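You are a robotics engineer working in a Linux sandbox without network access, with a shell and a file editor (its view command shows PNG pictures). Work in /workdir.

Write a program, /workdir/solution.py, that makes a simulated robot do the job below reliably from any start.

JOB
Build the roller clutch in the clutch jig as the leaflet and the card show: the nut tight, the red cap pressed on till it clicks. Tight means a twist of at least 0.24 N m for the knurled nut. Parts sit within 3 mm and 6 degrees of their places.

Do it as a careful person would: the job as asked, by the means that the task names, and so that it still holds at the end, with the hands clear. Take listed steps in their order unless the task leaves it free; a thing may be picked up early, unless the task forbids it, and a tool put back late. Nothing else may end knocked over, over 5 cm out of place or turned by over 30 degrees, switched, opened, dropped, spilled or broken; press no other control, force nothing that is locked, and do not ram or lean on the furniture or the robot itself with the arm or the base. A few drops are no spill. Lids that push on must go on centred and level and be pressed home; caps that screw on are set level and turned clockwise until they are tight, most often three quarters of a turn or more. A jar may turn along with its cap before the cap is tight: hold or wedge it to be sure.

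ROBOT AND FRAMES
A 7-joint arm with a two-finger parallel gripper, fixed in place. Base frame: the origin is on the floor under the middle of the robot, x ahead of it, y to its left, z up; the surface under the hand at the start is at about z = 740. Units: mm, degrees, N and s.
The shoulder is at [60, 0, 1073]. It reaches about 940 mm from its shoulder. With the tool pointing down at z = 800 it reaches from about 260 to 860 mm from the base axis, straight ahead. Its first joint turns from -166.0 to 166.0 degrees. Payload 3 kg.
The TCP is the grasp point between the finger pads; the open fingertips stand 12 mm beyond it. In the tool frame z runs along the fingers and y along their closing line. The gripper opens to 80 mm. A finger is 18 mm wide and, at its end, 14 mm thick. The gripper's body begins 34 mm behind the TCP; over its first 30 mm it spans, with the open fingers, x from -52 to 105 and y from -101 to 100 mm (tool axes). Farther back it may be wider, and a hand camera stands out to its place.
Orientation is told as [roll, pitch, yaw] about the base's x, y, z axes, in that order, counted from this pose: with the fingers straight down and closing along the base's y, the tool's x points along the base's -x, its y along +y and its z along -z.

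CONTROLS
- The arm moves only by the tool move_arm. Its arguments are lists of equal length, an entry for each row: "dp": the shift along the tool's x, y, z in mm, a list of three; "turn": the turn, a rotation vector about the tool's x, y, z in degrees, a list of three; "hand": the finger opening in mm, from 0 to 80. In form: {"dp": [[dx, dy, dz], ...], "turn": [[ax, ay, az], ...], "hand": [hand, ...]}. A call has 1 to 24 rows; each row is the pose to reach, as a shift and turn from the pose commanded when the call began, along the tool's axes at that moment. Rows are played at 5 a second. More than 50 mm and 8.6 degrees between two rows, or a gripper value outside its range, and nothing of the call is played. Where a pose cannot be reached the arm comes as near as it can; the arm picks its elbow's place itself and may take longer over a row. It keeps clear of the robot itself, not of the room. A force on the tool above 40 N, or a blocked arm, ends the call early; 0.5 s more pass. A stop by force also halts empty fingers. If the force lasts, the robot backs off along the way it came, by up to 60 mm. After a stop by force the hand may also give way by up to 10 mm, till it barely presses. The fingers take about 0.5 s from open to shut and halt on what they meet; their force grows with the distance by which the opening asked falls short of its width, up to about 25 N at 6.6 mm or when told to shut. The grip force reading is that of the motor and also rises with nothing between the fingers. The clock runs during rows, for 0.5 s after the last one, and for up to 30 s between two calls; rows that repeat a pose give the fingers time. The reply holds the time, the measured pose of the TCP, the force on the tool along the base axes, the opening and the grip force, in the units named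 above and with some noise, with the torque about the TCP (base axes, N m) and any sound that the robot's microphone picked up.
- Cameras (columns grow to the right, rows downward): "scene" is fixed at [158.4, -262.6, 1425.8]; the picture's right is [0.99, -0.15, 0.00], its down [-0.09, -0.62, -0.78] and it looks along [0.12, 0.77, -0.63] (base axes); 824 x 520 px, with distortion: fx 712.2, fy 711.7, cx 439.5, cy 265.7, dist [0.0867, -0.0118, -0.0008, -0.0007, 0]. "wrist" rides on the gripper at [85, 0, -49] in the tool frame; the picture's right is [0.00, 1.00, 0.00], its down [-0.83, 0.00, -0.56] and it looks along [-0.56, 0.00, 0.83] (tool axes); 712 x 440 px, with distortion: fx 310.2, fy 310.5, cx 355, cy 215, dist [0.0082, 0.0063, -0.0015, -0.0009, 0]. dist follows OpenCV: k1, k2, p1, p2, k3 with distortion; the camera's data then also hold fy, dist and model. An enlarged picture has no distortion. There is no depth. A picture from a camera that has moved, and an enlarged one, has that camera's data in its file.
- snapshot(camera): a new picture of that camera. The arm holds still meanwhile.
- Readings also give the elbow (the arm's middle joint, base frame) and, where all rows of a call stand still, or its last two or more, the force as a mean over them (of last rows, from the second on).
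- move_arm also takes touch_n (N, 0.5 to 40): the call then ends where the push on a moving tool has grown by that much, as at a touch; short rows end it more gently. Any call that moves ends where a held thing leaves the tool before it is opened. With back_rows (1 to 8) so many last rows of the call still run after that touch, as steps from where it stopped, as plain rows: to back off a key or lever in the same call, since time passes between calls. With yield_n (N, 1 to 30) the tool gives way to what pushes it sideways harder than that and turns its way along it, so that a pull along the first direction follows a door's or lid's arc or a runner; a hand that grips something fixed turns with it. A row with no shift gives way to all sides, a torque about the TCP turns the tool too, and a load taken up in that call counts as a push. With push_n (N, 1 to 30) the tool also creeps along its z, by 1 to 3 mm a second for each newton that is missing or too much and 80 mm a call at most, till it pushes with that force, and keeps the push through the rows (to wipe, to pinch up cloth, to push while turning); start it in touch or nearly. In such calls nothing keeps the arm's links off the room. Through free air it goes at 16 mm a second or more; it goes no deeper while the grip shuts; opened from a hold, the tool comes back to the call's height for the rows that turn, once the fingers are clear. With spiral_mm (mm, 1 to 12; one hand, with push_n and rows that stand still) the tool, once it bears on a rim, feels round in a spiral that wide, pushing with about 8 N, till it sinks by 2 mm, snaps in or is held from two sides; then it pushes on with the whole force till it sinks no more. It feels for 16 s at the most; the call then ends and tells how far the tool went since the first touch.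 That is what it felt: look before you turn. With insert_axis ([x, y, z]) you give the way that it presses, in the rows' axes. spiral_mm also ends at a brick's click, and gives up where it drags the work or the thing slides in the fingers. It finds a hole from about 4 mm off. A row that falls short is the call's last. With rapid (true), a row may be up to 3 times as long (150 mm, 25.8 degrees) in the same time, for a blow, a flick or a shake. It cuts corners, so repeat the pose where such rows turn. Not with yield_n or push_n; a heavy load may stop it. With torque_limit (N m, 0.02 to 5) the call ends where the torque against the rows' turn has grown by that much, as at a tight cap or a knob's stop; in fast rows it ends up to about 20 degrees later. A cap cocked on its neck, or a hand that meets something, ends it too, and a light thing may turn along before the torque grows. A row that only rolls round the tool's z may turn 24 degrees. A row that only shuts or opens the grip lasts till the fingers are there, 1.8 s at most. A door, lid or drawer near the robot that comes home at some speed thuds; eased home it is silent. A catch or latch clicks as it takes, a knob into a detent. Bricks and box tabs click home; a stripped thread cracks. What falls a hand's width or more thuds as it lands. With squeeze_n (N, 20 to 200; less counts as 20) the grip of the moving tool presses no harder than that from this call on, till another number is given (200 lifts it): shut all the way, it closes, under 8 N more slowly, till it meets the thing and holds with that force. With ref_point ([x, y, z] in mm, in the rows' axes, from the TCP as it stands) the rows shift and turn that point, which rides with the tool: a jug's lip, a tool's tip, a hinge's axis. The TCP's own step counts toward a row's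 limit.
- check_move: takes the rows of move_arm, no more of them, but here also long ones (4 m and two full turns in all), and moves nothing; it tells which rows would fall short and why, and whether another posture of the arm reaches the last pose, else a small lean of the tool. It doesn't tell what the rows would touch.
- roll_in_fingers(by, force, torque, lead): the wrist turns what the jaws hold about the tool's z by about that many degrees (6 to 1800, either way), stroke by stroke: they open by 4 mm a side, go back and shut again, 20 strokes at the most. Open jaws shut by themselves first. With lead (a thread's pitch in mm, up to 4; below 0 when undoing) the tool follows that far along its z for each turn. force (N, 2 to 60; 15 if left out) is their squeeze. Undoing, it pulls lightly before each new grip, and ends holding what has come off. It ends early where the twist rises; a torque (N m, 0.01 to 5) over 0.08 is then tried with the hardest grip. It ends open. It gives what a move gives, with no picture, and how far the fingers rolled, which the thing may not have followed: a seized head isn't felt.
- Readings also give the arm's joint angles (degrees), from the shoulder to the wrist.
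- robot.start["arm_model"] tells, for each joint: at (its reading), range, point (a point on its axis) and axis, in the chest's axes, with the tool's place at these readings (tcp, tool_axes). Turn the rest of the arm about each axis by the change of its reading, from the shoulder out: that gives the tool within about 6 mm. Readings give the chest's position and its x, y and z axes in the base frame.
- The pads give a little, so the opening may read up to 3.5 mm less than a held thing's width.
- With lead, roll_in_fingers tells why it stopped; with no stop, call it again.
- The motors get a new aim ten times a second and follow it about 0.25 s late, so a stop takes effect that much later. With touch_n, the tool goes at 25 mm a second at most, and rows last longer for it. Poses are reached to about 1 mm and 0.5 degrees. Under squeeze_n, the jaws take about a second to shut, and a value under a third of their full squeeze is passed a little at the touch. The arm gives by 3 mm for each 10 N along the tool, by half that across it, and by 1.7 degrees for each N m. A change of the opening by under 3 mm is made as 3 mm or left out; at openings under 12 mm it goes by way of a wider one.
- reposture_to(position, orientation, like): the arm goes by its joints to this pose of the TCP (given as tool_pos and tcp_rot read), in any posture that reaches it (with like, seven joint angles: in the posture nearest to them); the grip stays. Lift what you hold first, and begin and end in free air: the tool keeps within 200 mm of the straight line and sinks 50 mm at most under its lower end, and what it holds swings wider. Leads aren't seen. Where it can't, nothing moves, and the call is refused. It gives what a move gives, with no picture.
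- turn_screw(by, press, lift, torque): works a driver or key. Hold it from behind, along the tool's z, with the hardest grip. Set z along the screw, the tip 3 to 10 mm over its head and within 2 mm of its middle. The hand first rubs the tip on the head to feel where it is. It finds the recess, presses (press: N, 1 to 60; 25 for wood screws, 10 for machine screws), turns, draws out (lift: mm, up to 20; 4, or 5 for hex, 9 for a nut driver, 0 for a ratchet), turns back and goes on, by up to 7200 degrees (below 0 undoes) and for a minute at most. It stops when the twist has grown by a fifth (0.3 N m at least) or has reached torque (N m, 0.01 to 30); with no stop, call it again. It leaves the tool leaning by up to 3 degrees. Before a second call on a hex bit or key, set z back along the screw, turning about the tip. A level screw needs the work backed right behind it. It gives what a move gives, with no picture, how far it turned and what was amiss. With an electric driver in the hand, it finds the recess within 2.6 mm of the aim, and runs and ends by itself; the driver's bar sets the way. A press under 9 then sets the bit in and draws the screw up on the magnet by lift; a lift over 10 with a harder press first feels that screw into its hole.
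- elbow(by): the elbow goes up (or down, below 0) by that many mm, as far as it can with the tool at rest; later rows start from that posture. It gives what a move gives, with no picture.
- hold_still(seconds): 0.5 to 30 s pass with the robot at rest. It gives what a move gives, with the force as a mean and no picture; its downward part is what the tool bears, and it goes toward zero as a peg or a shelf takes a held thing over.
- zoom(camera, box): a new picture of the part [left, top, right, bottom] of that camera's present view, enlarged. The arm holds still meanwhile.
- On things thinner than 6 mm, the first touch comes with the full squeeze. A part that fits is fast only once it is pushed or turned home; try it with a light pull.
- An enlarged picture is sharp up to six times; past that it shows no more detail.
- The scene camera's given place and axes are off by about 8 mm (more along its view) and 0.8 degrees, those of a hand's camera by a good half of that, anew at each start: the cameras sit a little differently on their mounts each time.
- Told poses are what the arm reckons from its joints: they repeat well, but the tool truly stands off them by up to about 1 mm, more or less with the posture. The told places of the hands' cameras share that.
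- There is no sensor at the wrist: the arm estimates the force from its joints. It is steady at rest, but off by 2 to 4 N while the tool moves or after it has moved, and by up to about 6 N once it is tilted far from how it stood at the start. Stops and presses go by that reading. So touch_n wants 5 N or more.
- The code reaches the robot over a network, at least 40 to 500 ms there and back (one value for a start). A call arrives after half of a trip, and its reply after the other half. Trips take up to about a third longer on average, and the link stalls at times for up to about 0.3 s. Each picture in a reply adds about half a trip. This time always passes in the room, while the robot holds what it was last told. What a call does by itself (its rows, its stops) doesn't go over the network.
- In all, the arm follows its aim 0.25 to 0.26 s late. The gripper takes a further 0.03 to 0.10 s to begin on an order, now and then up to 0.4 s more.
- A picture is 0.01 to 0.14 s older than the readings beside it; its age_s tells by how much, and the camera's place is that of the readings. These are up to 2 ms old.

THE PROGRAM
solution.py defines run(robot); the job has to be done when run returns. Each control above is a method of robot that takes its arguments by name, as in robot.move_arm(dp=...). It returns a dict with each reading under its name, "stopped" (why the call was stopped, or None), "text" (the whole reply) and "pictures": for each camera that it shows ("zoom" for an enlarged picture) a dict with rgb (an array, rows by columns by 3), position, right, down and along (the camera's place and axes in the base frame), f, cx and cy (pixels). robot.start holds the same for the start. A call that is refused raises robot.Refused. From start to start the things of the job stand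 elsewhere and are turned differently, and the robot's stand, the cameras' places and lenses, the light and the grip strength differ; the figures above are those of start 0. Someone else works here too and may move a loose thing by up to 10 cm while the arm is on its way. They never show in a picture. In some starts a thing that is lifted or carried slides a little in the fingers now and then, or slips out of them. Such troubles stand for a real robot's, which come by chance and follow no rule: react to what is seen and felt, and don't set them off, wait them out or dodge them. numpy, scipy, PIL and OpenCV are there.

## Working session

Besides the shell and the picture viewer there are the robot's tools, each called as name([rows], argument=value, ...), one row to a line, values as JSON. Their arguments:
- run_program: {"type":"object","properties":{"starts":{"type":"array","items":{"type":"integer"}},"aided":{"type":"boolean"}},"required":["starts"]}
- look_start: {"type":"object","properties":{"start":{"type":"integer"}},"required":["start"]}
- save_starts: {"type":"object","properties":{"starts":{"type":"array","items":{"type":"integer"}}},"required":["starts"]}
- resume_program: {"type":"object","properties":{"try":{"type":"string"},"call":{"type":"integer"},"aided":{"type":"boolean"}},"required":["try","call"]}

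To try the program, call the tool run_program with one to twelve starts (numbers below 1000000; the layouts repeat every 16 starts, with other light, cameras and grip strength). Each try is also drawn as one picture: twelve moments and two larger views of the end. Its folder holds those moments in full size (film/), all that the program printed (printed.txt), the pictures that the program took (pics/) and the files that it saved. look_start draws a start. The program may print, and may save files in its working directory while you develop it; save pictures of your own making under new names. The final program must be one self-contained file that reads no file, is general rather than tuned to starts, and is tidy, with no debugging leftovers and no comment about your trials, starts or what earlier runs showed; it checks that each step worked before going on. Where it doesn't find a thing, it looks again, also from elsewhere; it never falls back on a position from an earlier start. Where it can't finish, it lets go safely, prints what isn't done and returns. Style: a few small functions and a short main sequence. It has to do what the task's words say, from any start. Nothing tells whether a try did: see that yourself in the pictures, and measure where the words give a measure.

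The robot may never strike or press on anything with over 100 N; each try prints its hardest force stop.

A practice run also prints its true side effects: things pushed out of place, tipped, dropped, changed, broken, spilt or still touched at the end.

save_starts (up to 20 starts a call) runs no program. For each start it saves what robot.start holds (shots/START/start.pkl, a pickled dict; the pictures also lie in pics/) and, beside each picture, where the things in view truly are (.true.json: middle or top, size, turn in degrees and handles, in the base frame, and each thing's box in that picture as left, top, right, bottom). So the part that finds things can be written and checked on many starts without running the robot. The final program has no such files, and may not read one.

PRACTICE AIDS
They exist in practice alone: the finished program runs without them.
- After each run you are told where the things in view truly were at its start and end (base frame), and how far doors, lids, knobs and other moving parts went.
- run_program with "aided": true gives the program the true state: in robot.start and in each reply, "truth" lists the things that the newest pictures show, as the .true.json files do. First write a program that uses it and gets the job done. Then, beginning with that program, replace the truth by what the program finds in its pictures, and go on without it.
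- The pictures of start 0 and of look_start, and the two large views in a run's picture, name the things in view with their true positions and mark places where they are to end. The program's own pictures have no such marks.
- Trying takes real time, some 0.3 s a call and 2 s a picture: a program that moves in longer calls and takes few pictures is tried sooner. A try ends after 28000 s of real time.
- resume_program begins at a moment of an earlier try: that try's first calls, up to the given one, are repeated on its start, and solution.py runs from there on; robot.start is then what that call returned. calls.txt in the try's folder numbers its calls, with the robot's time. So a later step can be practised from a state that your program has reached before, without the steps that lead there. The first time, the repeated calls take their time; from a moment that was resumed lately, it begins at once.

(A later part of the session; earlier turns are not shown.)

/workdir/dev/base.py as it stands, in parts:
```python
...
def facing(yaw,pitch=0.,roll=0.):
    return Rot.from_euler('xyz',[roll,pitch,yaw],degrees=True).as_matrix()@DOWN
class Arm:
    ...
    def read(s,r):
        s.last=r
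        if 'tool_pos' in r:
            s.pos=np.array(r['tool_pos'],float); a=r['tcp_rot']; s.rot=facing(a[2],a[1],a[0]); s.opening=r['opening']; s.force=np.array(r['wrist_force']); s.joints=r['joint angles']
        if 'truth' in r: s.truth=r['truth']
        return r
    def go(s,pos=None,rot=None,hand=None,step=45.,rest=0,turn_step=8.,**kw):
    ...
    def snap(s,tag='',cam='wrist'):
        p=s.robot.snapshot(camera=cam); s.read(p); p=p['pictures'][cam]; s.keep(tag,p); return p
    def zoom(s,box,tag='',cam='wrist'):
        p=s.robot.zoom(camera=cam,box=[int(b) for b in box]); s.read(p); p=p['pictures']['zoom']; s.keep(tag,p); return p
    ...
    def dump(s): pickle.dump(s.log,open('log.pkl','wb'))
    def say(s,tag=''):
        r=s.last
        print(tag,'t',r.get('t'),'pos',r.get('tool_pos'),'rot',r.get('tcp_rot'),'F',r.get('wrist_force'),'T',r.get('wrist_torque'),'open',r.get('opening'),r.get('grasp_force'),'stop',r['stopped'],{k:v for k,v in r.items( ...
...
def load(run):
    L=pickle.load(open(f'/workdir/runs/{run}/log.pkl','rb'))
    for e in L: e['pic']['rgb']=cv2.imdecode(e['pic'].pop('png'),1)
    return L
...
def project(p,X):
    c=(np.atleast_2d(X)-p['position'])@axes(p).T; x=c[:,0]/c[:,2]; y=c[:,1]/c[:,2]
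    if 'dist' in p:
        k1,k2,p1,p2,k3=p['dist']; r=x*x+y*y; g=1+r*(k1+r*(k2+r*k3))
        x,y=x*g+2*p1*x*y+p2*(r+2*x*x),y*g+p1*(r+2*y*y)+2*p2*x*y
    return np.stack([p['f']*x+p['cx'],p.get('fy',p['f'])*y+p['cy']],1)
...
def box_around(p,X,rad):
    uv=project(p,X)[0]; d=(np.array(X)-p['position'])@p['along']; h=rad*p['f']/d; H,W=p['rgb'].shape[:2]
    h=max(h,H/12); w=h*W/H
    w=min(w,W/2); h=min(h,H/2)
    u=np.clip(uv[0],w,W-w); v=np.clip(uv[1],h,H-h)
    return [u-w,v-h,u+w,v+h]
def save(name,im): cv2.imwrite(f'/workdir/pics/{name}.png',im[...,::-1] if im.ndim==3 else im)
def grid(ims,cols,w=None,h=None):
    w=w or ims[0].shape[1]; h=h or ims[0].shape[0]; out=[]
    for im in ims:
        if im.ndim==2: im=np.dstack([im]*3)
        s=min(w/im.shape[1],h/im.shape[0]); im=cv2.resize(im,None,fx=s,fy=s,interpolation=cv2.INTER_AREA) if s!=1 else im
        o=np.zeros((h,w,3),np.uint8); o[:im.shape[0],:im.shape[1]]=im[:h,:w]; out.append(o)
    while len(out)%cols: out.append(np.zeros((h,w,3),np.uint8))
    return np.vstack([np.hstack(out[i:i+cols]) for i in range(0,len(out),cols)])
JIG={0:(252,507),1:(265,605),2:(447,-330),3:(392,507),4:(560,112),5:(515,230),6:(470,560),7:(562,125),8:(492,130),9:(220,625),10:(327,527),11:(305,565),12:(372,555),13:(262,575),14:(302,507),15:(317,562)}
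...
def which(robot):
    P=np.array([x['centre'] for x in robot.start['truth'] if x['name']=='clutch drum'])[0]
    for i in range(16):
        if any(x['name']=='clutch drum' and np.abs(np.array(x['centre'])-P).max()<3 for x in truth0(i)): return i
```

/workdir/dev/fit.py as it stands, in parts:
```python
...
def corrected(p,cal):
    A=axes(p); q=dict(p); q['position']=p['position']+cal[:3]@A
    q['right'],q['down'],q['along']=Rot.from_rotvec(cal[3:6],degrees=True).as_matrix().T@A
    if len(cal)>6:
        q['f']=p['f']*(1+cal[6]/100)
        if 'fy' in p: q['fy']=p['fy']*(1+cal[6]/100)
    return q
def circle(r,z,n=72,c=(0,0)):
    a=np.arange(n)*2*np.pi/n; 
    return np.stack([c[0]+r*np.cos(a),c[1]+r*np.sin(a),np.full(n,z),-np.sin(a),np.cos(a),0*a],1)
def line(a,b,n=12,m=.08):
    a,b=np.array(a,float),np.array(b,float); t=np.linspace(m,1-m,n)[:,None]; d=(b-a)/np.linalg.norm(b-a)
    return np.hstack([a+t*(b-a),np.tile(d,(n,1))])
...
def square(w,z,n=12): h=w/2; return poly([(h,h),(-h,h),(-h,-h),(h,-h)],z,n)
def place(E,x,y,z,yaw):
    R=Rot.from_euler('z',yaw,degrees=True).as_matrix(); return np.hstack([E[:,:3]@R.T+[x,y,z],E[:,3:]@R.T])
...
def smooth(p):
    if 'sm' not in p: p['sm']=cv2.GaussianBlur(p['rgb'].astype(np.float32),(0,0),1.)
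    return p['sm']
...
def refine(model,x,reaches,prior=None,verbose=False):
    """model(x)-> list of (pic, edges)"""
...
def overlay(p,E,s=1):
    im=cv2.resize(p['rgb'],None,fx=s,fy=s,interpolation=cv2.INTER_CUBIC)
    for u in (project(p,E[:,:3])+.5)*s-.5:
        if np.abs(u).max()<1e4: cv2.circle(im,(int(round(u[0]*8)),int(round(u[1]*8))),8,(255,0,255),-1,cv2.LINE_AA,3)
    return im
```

View /workdir/pics/o.png

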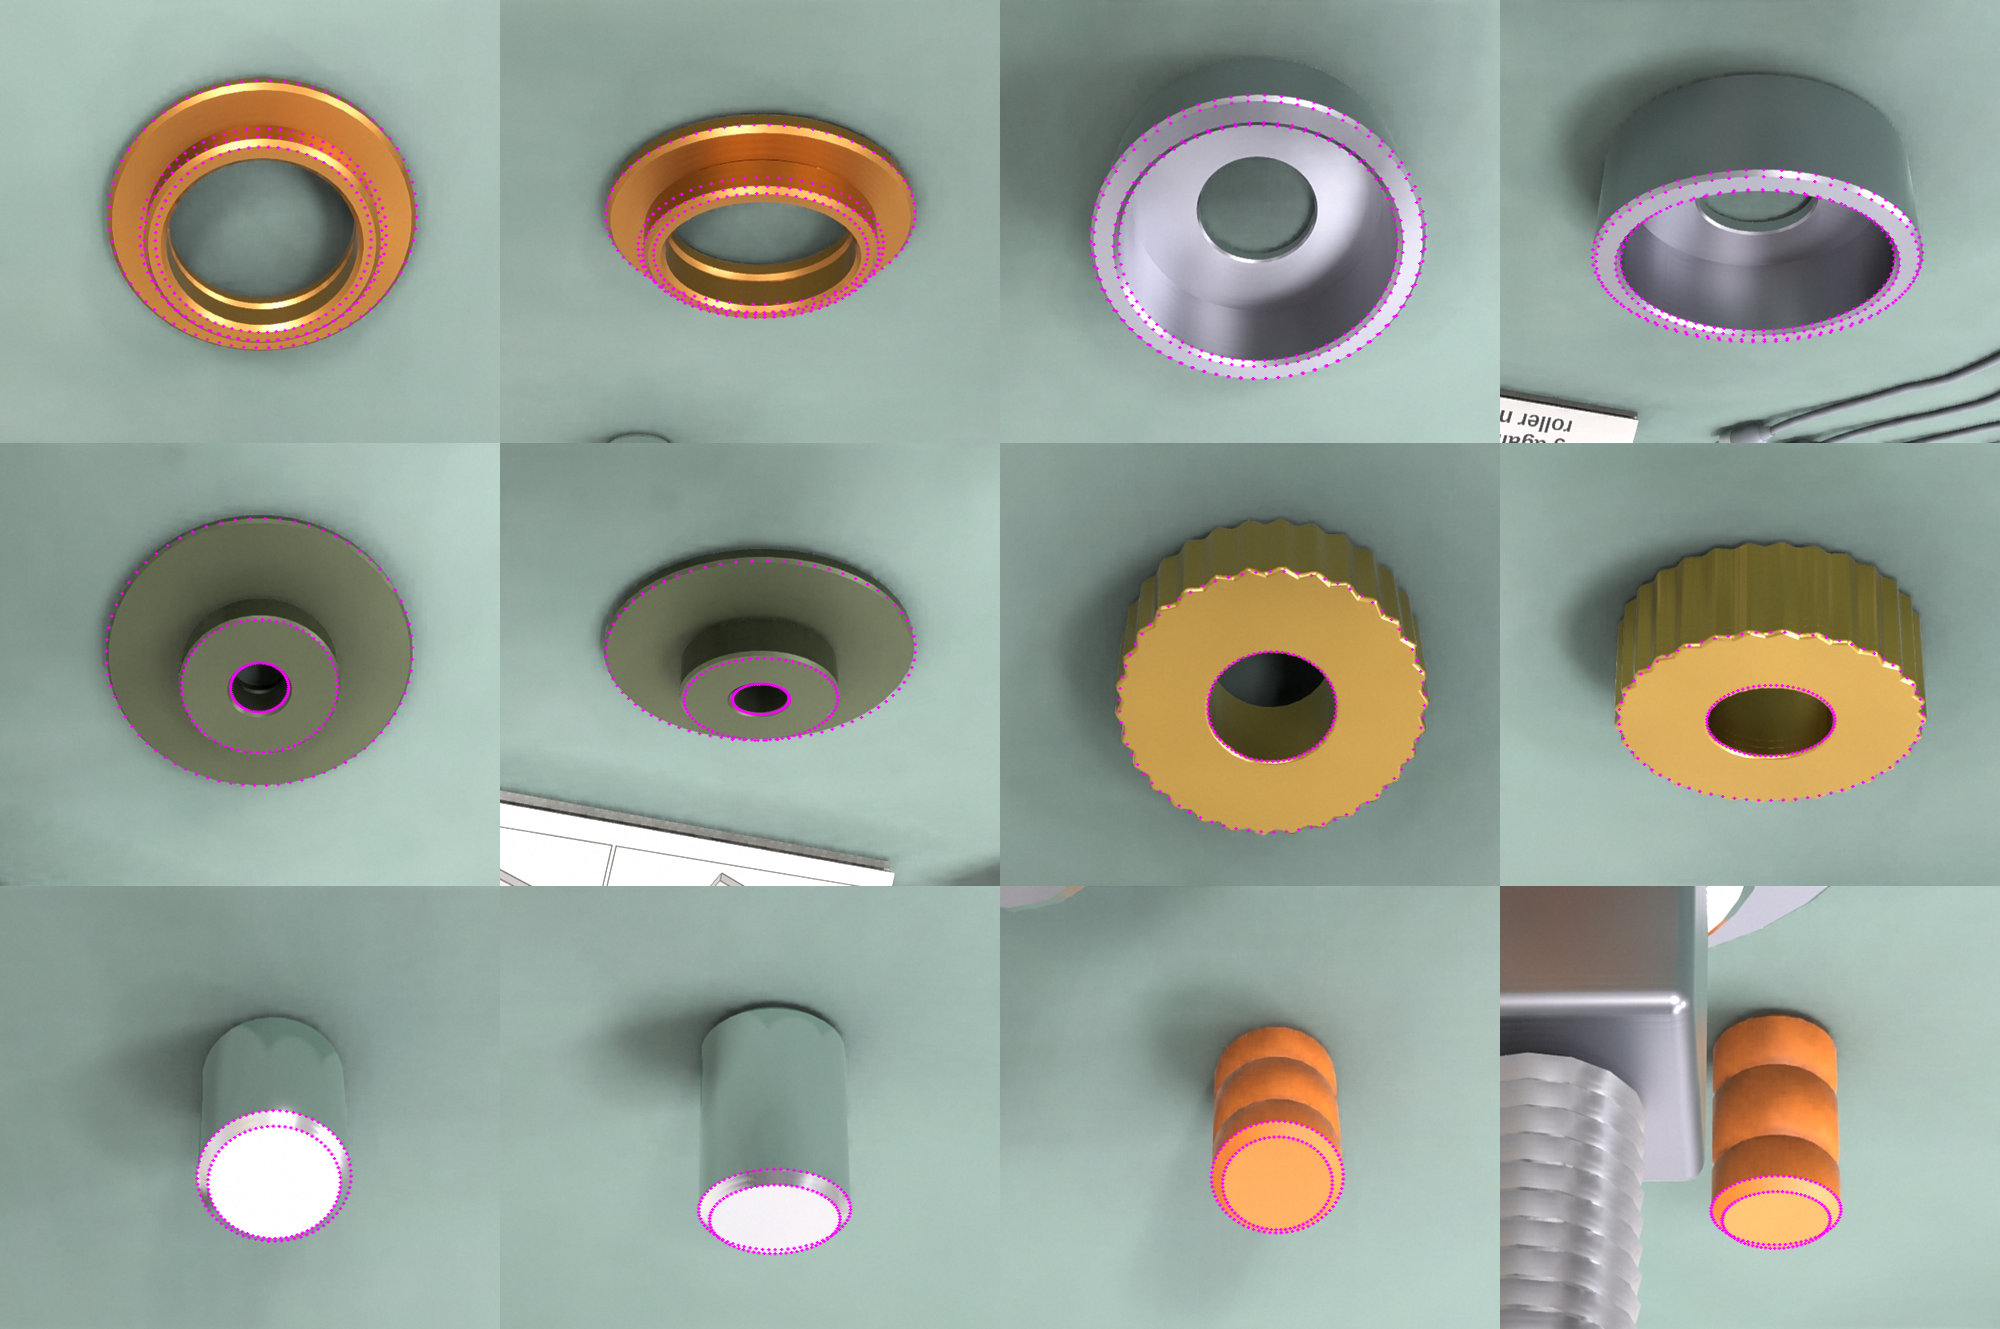

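View /workdir/pics/o2.png

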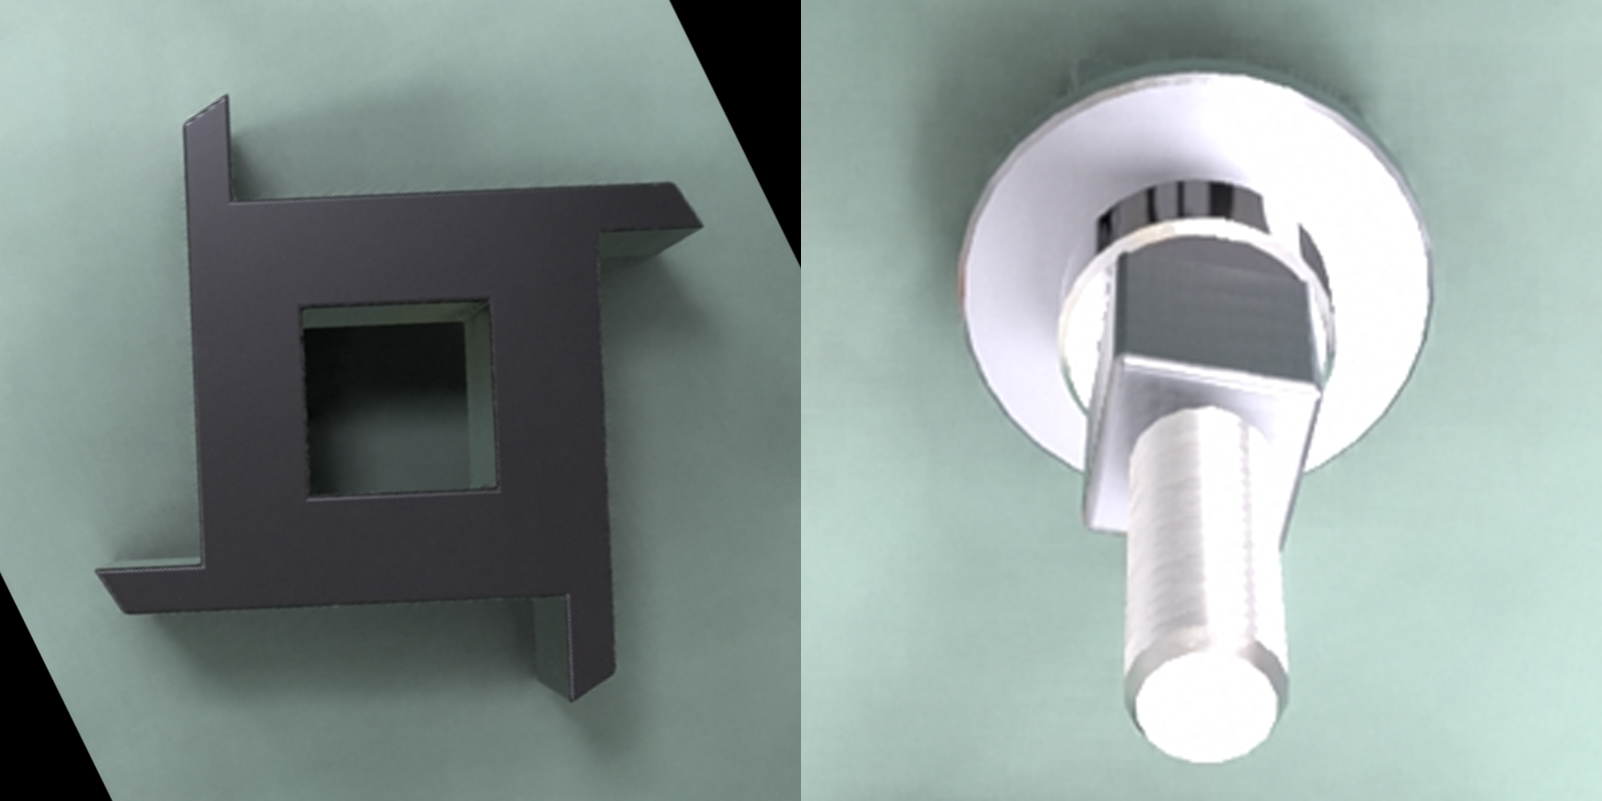

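```bash
cd /workdir/dev; cat > t3.py <<'E'
from fit import *
from scipy.optimize import least_squares
np.set_printoptions(precision=2,suppress=True,linewidth=200)
L=load('007_start8'); cal=np.load('cal7.npy')
def rings(d): return np.vstack([circle(d[i],d[i+1],72) for i in range(0,len(d),2)])
def arc(r,z,p,c,lo):
    E=circle(r,z,72); v=p['position'][:2]-c; v/=np.linalg.norm(v); return E[(E[:,:2]@v)/r>lo]
ims=[]
S=[corrected(e['pic'],cal) for e in L if e['tag']=='shaft'][:2]
for p in S: smooth(p)
c=np.array([349,335.])
keep=lambda E,p,lo:(circle(1,0,72)[:,:2]@((p['position'][:2]-c)/np.linalg.norm(p['position'][:2]-c)))>lo
def model(x):
    out=[]
    for p in S:
        A=np.vstack([circle(x[3],x[4])[keep(0,p,-.6)],circle(x[5],x[6])[keep(0,p,-.2)],circle(x[7],x[8])[keep(0,p,-.2)],circle(x[9],x[10]),circle(x[11],x[12])[keep(0,p,-.2)],circle(x[7],x[4])[keep(0,p,.2)]])
        out.append((p,np.vstack([place(A,x[0],x[1],740.5,0),place(square(x[13],x[14],10),x[0],x[1],740.5,x[2])])))
    return out
# initial heights from the picture
p=S[0]
for nm,(u,v),r in (('flange',(1200,73),22.4),('jbase',(1200,181),13.7),('jout',(1200,219),13.7),('jin',(1200,235),12.7),('sq',(1220,370),9),('thr',(1205,408),6),('cham',(1205,628),6),('top',(1205,650),4.8)):
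    uv=np.array([230+(u-801)/3,90+v/3]); d=p['position'][:2]-c; d/=np.linalg.norm(d)
    z=least_squares(lambda z:project(p,[*(c+d*r),z[0]])[0][1]-uv[1],[780]).x[0]; print(nm,round(z-740.5,1))
x,r,ok=refine(model,[349,335,-51,22.4,18,12.7,28,13.7,27,4.8,81,6,79.8,17.5,48],[5,4,3,2,2],prior=np.full(15,1.)); print(x)
ims+=[overlay(*v,2)[150:750,450:1050] for v in model(x)]
P=[corrected(e['pic'],cal) for e in L if e['tag']=='bush']; C=[499.3,-16.3,499.35,-16.5,499.96,-16.5,499,-16.3]
d0=[21.2,3,22,2.2,16.2,9,14.8,9,17,8.2,14,8.2]
C=[]
for p in P:
    smooth(p); best=None
    for dx in np.arange(-2,2,.5):
        for dy in np.arange(-2,2,.5):
            x,r,ok=refine(lambda x:[(p,place(rings(d0),x[0],x[1],740.5,0))],[500+dx,-16+dy],[3,2]); sc=(ok&(abs(r)<1.5)).mean()
            if best is None or sc>best[0]: best=(sc,x)
    C+=list(best[1]); print(best)
model=lambda x:[(p,place(rings(x[9:]),x[2*i],x[2*i+1],x[8],0)) for i,p in enumerate(P)]
pr=np.full(21,.01); pr[:8]=300; pr[9+5]=1e7
x,r,ok=refine(model,[*C,740.5,*d0],[4,3,2,2],prior=pr); print(x); ims+=[overlay(*model(x)[0])[:,106:606]]
def star(d):
    b,t,o,i,h=d[:5]; E=[]
    for k in range(4): E.append(place(np.vstack([line((b,-o,19),(b,b-t,19),20),line((b,b-t,19),(i,b-t,19),6),line((i,b-t,19),(o,b,19),4)]),0,0,0,90*k))
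    return np.vstack(E+[square(h,19,10)])
P=[corrected(e['pic'],cal) for e in L if e['tag']=='star']
for p in P: smooth(p)
model=lambda x:[(p,place(star(x[10:]),x[2*i],x[2*i+1],x[8],x[9])) for i,p in enumerate(P)]
pr=np.full(15,.01); pr[:8]=100
x,r,ok=refine(model,[375.8,156]*4+[740.5,2.5,20.5,4.5,28,31,19.3],[8,6,4,3,2,2],prior=pr); print(x); ims+=[overlay(*model(x)[i])[:,106:606] for i in (0,1,3)]
save('o',grid(ims,3,600,520))
E
python3 t3.py
```

```text
flange 18.1
jbase 22.0
jout 29.8
jin 30.9
sq 48.1
thr 49.0
cham 78.9
top 79.8
[348.81 334.69 -50.83  22.45  19.13  12.84  28.55  12.61  27.82   5.01  81.01   5.9   79.4   17.14  47.9 ]
(np.float64(0.6504629629629629), array([499.54, -16.43]))
(np.float64(0.6481481481481481), array([499.35, -15.94]))
(np.float64(0.6504629629629629), array([499.74, -16.42]))
(np.float64(0.7384259259259259), array([499.52, -16.4 ]))
[499.46 -16.44 499.29 -15.99 499.77 -16.41 499.58 -16.4  739.86  21.25   3.39  21.96   2.66  15.76   9.    14.68  10.41  16.49   8.31  14.03   9.04]
[375.83 156.11 375.71 156.1  375.84 156.19 375.64 156.13 740.31   2.48  20.45   4.79  28.34  31.45  18.67]
```

View /workdir/pics/o.png

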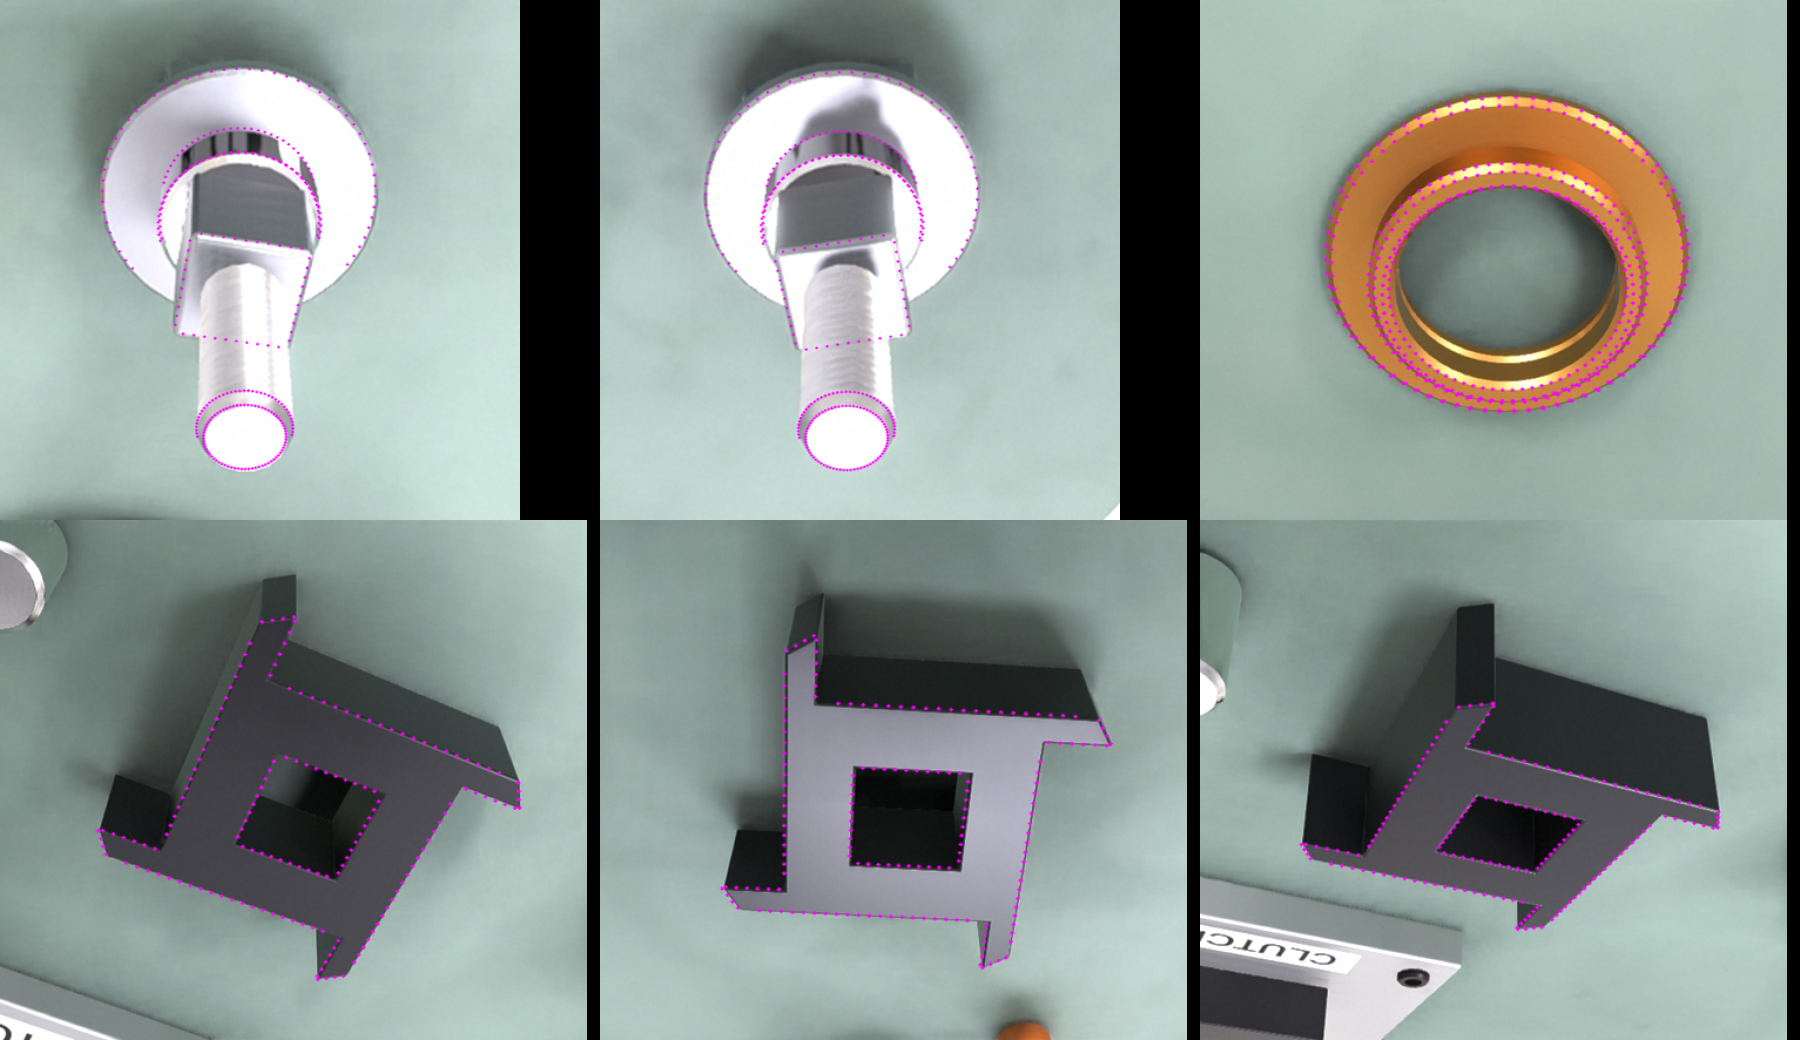

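```bash
cd /workdir
cat > solution.py <<'E'
import sys; sys.path.insert(0,'/workdir/dev')
from base import *
def run(robot):
    a=Arm(robot); i=which(robot); J=np.array(JIG[i],float)
    s=robot.start['pictures']['scene']
    X=np.array([450,150,950.]); v=X-s['position']; az=np.degrees(np.arctan2(v[1],v[0]))
    for k,(yaw,h) in enumerate(((az+90,40),(az,40),(az+180,10))):
        a.go(X,facing(yaw),hand=h,rest=3); a.say('at'); print(a.joints)
        a.zoom(box_around(s,X+[0,0,90],130),'hand','scene')
    a.go([330,0,880],facing(0),hand=80); print(a.joints)
    a.go([450,100,900],facing(15)); print(a.joints)
    a.read(robot.elbow(by=200)); a.say('elbow'); print(a.joints)
    a.read(robot.reposture_to(position=[450,100,900],orientation=[0,0,15],like=[15,0,0,150,0,30,0])); a.say('repost'); print(a.joints)
    a.go([560,330,900],facing(30,-15),hand=80,rest=1); p=a.snap('card')
    a.zoom(box_around(p,[760,420,830],110),'card')
    a.dump()
E
```

```text
(no output)
```

run_program(starts=[8], aided=true)

```text
start 8: the program ran to its end; ended at 25 s after 14 calls; force stops 0; side effects: none; picture: runs/008_start8/film.png
truly, at the start (base frame, mm): clutch shaft middle [349.0, 335.0, 780.0], turned -51.0 degrees; bronze bush middle [500.0, -16.0, 744.0], turned -56.0 degrees; clutch drum middle [454.0, 420.0, 755.0], turned 76.0 degrees; cam star middle [376.0, 156.0, 750.0], turned 3.0 degrees; rubber spring middle [407.0, 305.0, 750.0], turned 107.0 degrees; steel roller middle [535.0, 269.0, 750.0], turned -126.0 degrees; rubber spring middle [546.0, -98.0, 750.0], turned -117.0 degrees; steel roller middle [579.0, -43.0, 750.0], turned -180.0 degrees; rubber spring middle [342.0, 222.0, 750.0], turned 109.0 degrees; steel roller middle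 [361.0, 98.0, 750.0], turned 86.0 degrees; rubber spring middle [474.0, -161.0, 750.0], turned -63.0 degrees; steel roller middle [434.0, 68.0, 750.0], turned -45.0 degrees; clutch cover middle [628.0, 231.0, 746.0], turned -146.0 degrees; knurled nut middle [369.0, 50.0, 745.0], turned -90.0 degrees; thread cap middle [319.0, -141.0, 747.0], turned -1.0 degrees; clutch leaflet middle [815.0, 115.0, 873.0], turned -94.0 degrees
truly, at the end (base frame, mm): clutch shaft middle [349.0, 335.0, 780.0], turned -51.0 degrees; bronze bush middle [500.0, -16.0, 744.0], turned -56.0 degrees; clutch drum middle [454.0, 420.0, 755.0], turned 76.0 degrees; cam star middle [376.0, 156.0, 750.0], turned 3.0 degrees; rubber spring middle [407.0, 305.0, 750.0], turned 107.0 degrees; steel roller middle [535.0, 269.0, 750.0], turned -126.0 degrees; rubber spring middle [546.0, -98.0, 750.0], turned -117.0 degrees; steel roller middle [579.0, -43.0, 750.0], turned -180.0 degrees; rubber spring middle [342.0, 222.0, 750.0], turned 109.0 degrees; steel roller middle [361.0, 98.0, 750.0], turned 86.0 degrees; rubber spring middle [474.0, -161.0, 750.0], turned -63.0 degrees; steel roller middle [434.0, 68.0, 750.0], turned -45.0 degrees; clutch cover middle [628.0, 231.0, 746.0], turned -146.0 degrees; knurled nut middle [369.0, 50.0, 745.0], turned -90.0 degrees; thread cap middle [319.0, -141.0, 747.0], turned -1.0 degrees; clutch card middle [730.0, 471.0, 829.0], turned -75.0 degrees
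at t 2.4 pos [450.0, 150.3, 950.4] rot [-0.1, -0.3, 45.1] F [-0.3, 0.0, -0.7] T [-0.06, 0.01, 0.05] open 40.0 0.0 stop None {'mean force': [-0.29, 0.34, -0.72]}
[14.5, -11.3, 6.8, 151.4, 2.1, 39.5, -25.6]
at t 6.1 pos [449.7, 149.7, 950.1] rot [-0.2, 0.4, -44.3] F [-2.2, 0.5, 0.6] T [-0.13, -0.21, 0.08] open 40.0 0.1 stop None {'mean force': [-2.15, 0.56, 0.43]}
[5.0, -11.4, 16.4, 151.0, 5.3, 40.4, 61.3]
at t 12.6 pos [450.2, 150.3, 950.0] rot [0.0, 0.0, 135.2] F [-0.7, 0.0, 1.9] T [0.01, -0.02, 0.01] open 9.9 0.0 stop None {'mean force': [-0.74, 0.02, 1.77]}
[23.4, -11.0, -2.4, 151.2, -0.7, 39.9, -113.6]
[-50.5, -49.8, 71.4, 173.6, 66.5, 52.3, -42.7]
[-64.7, -43.1, 85.5, 150.8, 59.2, 52.2, -41.7]
elbow t 20.2 pos [449.4, 100.5, 899.8] rot [-0.2, -0.1, 15.0] F [-0.2, -0.7, -2.7] T [-0.06, -0.01, 0.04] open 79.8 0.0 stop None {'out of reach, approached as far as the arm can': 'row 1'}
[-32.0, -9.0, 48.7, 155.4, 12.8, 31.1, -9.6]
repost t 22.4 pos [450.3, 99.6, 900.3] rot [0.1, 0.0, 15.0] F [0.7, -0.4, 0.9] T [0.04, 0.07, 0.09] open 79.8 0.1 stop None {}
[13.9, -6.1, 0.5, 155.5, 0.4, 30.6, -1.0]
```

```bash
cd /workdir/dev; python3 - <<'E'
from base import *
import glob
run=sorted(glob.glob('/workdir/runs/*'))[-1].split('/')[-1]
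L=load(run); ims=[]
for k,e in enumerate(L[:3]):
    p=e['pic']; g=np.arange(-130,130,.4); zz=np.arange(-230,30,.4); A,Z=np.meshgrid(g,zz)
    ax=0 if k==0 else 1
    X=e['pos']+A.reshape(-1,1)*e['rot'][:,ax]+Z.reshape(-1,1)*e['rot'][:,2]
    uv=project(p,X).reshape(*A.shape,2).astype(np.float32); im=cv2.remap(p['rgb'],uv[...,0],uv[...,1],1)
    for t in range(-120,130,20): cv2.line(im,(int((t+130)/.4),0),(int((t+130)/.4),650),(255,0,0) if t else (0,0,255),1)
    for t in range(-220,30,20): cv2.line(im,(0,int((t+230)/.4)),(650,int((t+230)/.4)),(255,0,0) if t else (0,0,255),1)
    ims.append(im)
save('o',grid(ims+[e['pic']['rgb'] for e in (L[0],L[3],L[4])],3,650,650)[:1060])
E
```

```text
(no output)
```

View /workdir/pics/o.png

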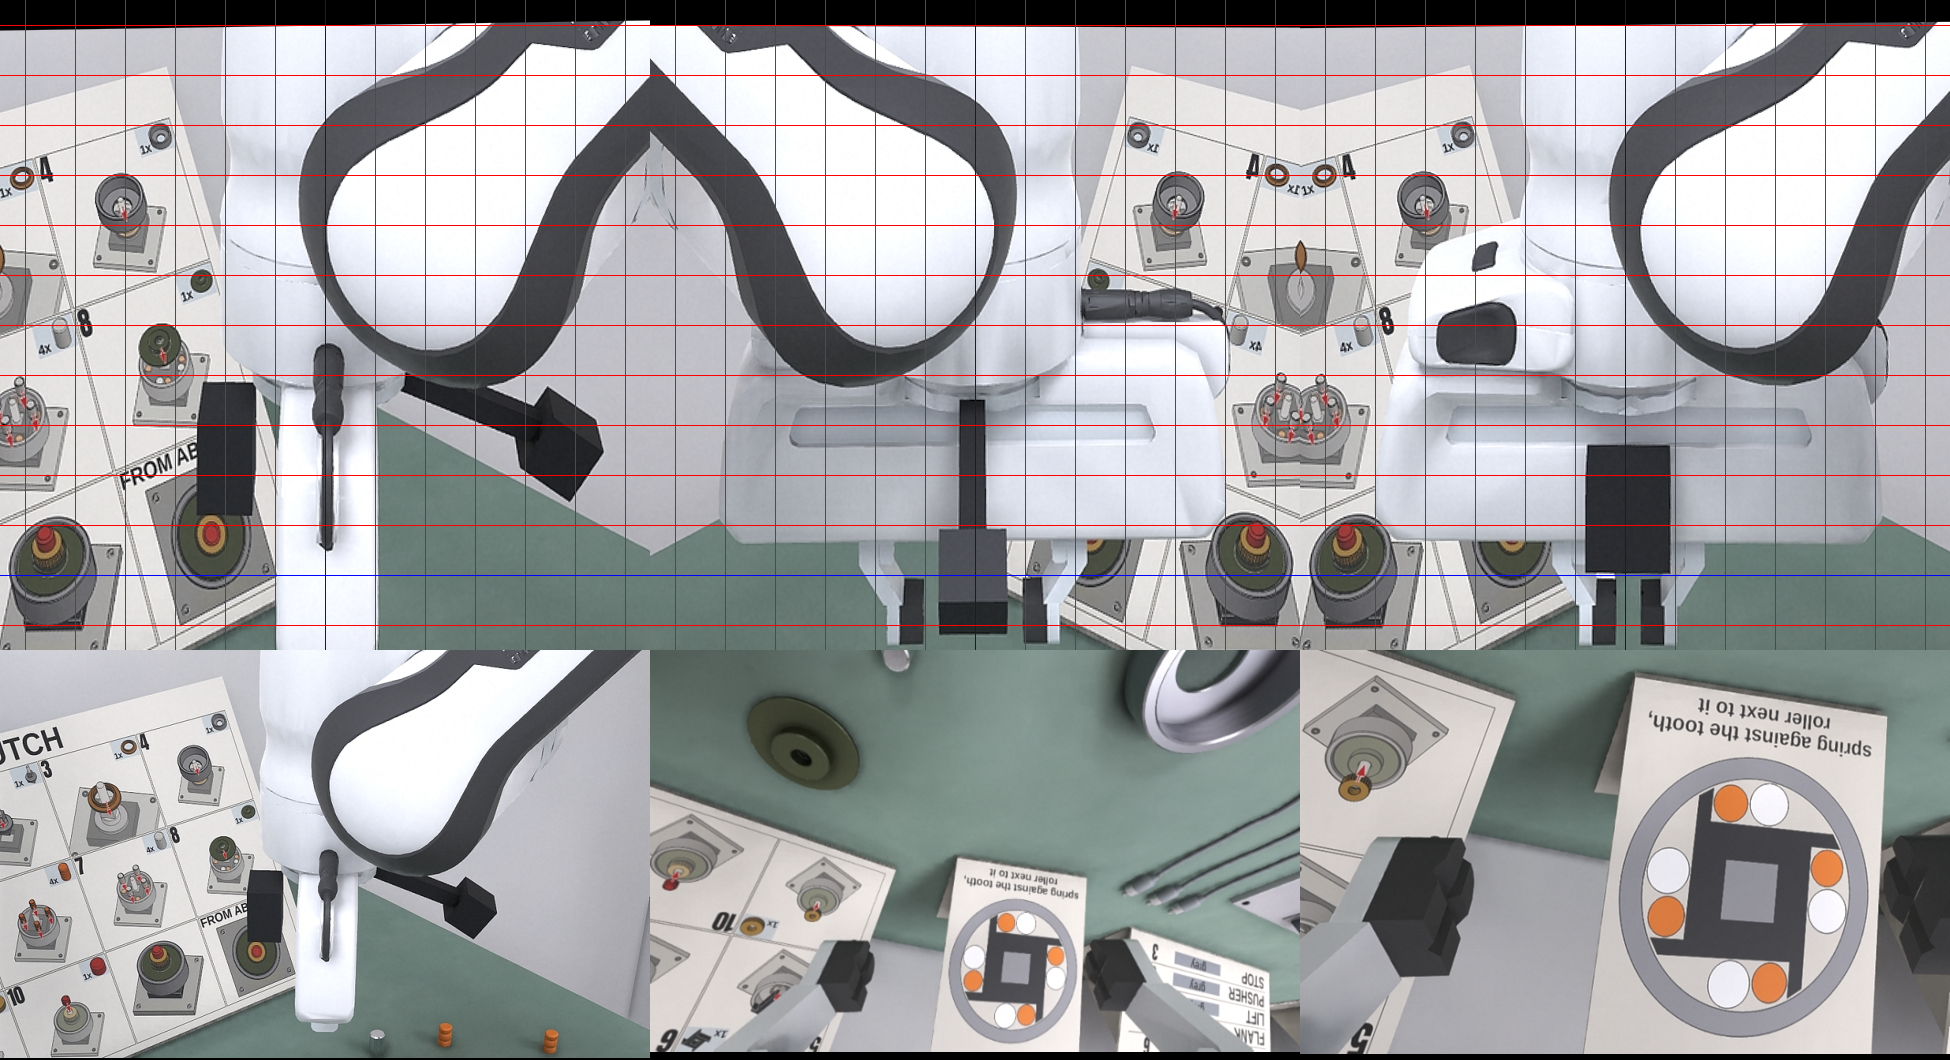

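```bash
cd /workdir/dev
python3 - <<'E'
from fit import *
from scipy.optimize import least_squares
L=load('008_start8'); p=L[4]['pic']; im=p['rgb'].astype(int)
def cents(m,lo,hi):
    n,lab,st,c=cv2.connectedComponentsWithStats(m.astype(np.uint8),connectivity=4); return np.array([c[i] for i in range(1,n) if lo<st[i,4]<hi and c[i,0]>380 and .7<st[i,4]/(st[i,2]*st[i,3])<.85])
O=cents((im[...,0]-im[...,2]>80),500,2500); W=cents((im[...,2]>im[...,0]-3)&(im[...,2]>200),900,2500); print(O,W)
c=O.mean(0); so=lambda A:A[np.argsort(-np.arctan2(*(A-c).T[::-1]))]
O=so(O); H,_=cv2.findHomography(O,np.array([[28.,9],[-9,28],[-28,-9],[9,-28]])*[1,-1]*8+400)
w=cv2.warpPerspective(p['rgb'],H,(800,800))
Wp=(cv2.perspectiveTransform(W[None].astype(float),H)[0]-400)/8*[1,-1]; print(Wp)
for t in range(-40,41,10): cv2.line(w,(400+8*t,0),(400+8*t,800),(255,0,0)); cv2.line(w,(0,400+8*t),(800,400+8*t),(255,0,0))
save('o',w)
E
```

```text
[[471.54602888 167.54241877]
 [576.87536232 238.87922705]
 [400.57428791 291.33025404]
 [513.54767726 364.23716381]] [[513.62323944 169.12887324]
 [402.88155569 241.24101355]
 [576.91460055 285.93663912]
 [469.08199541 365.90366972]]
[[ -5.02685897 -28.67535143]
 [ 28.73804189  -4.9828133 ]
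 [-28.72741271   5.03073717]
 [  5.05501008  28.72188229]]
```

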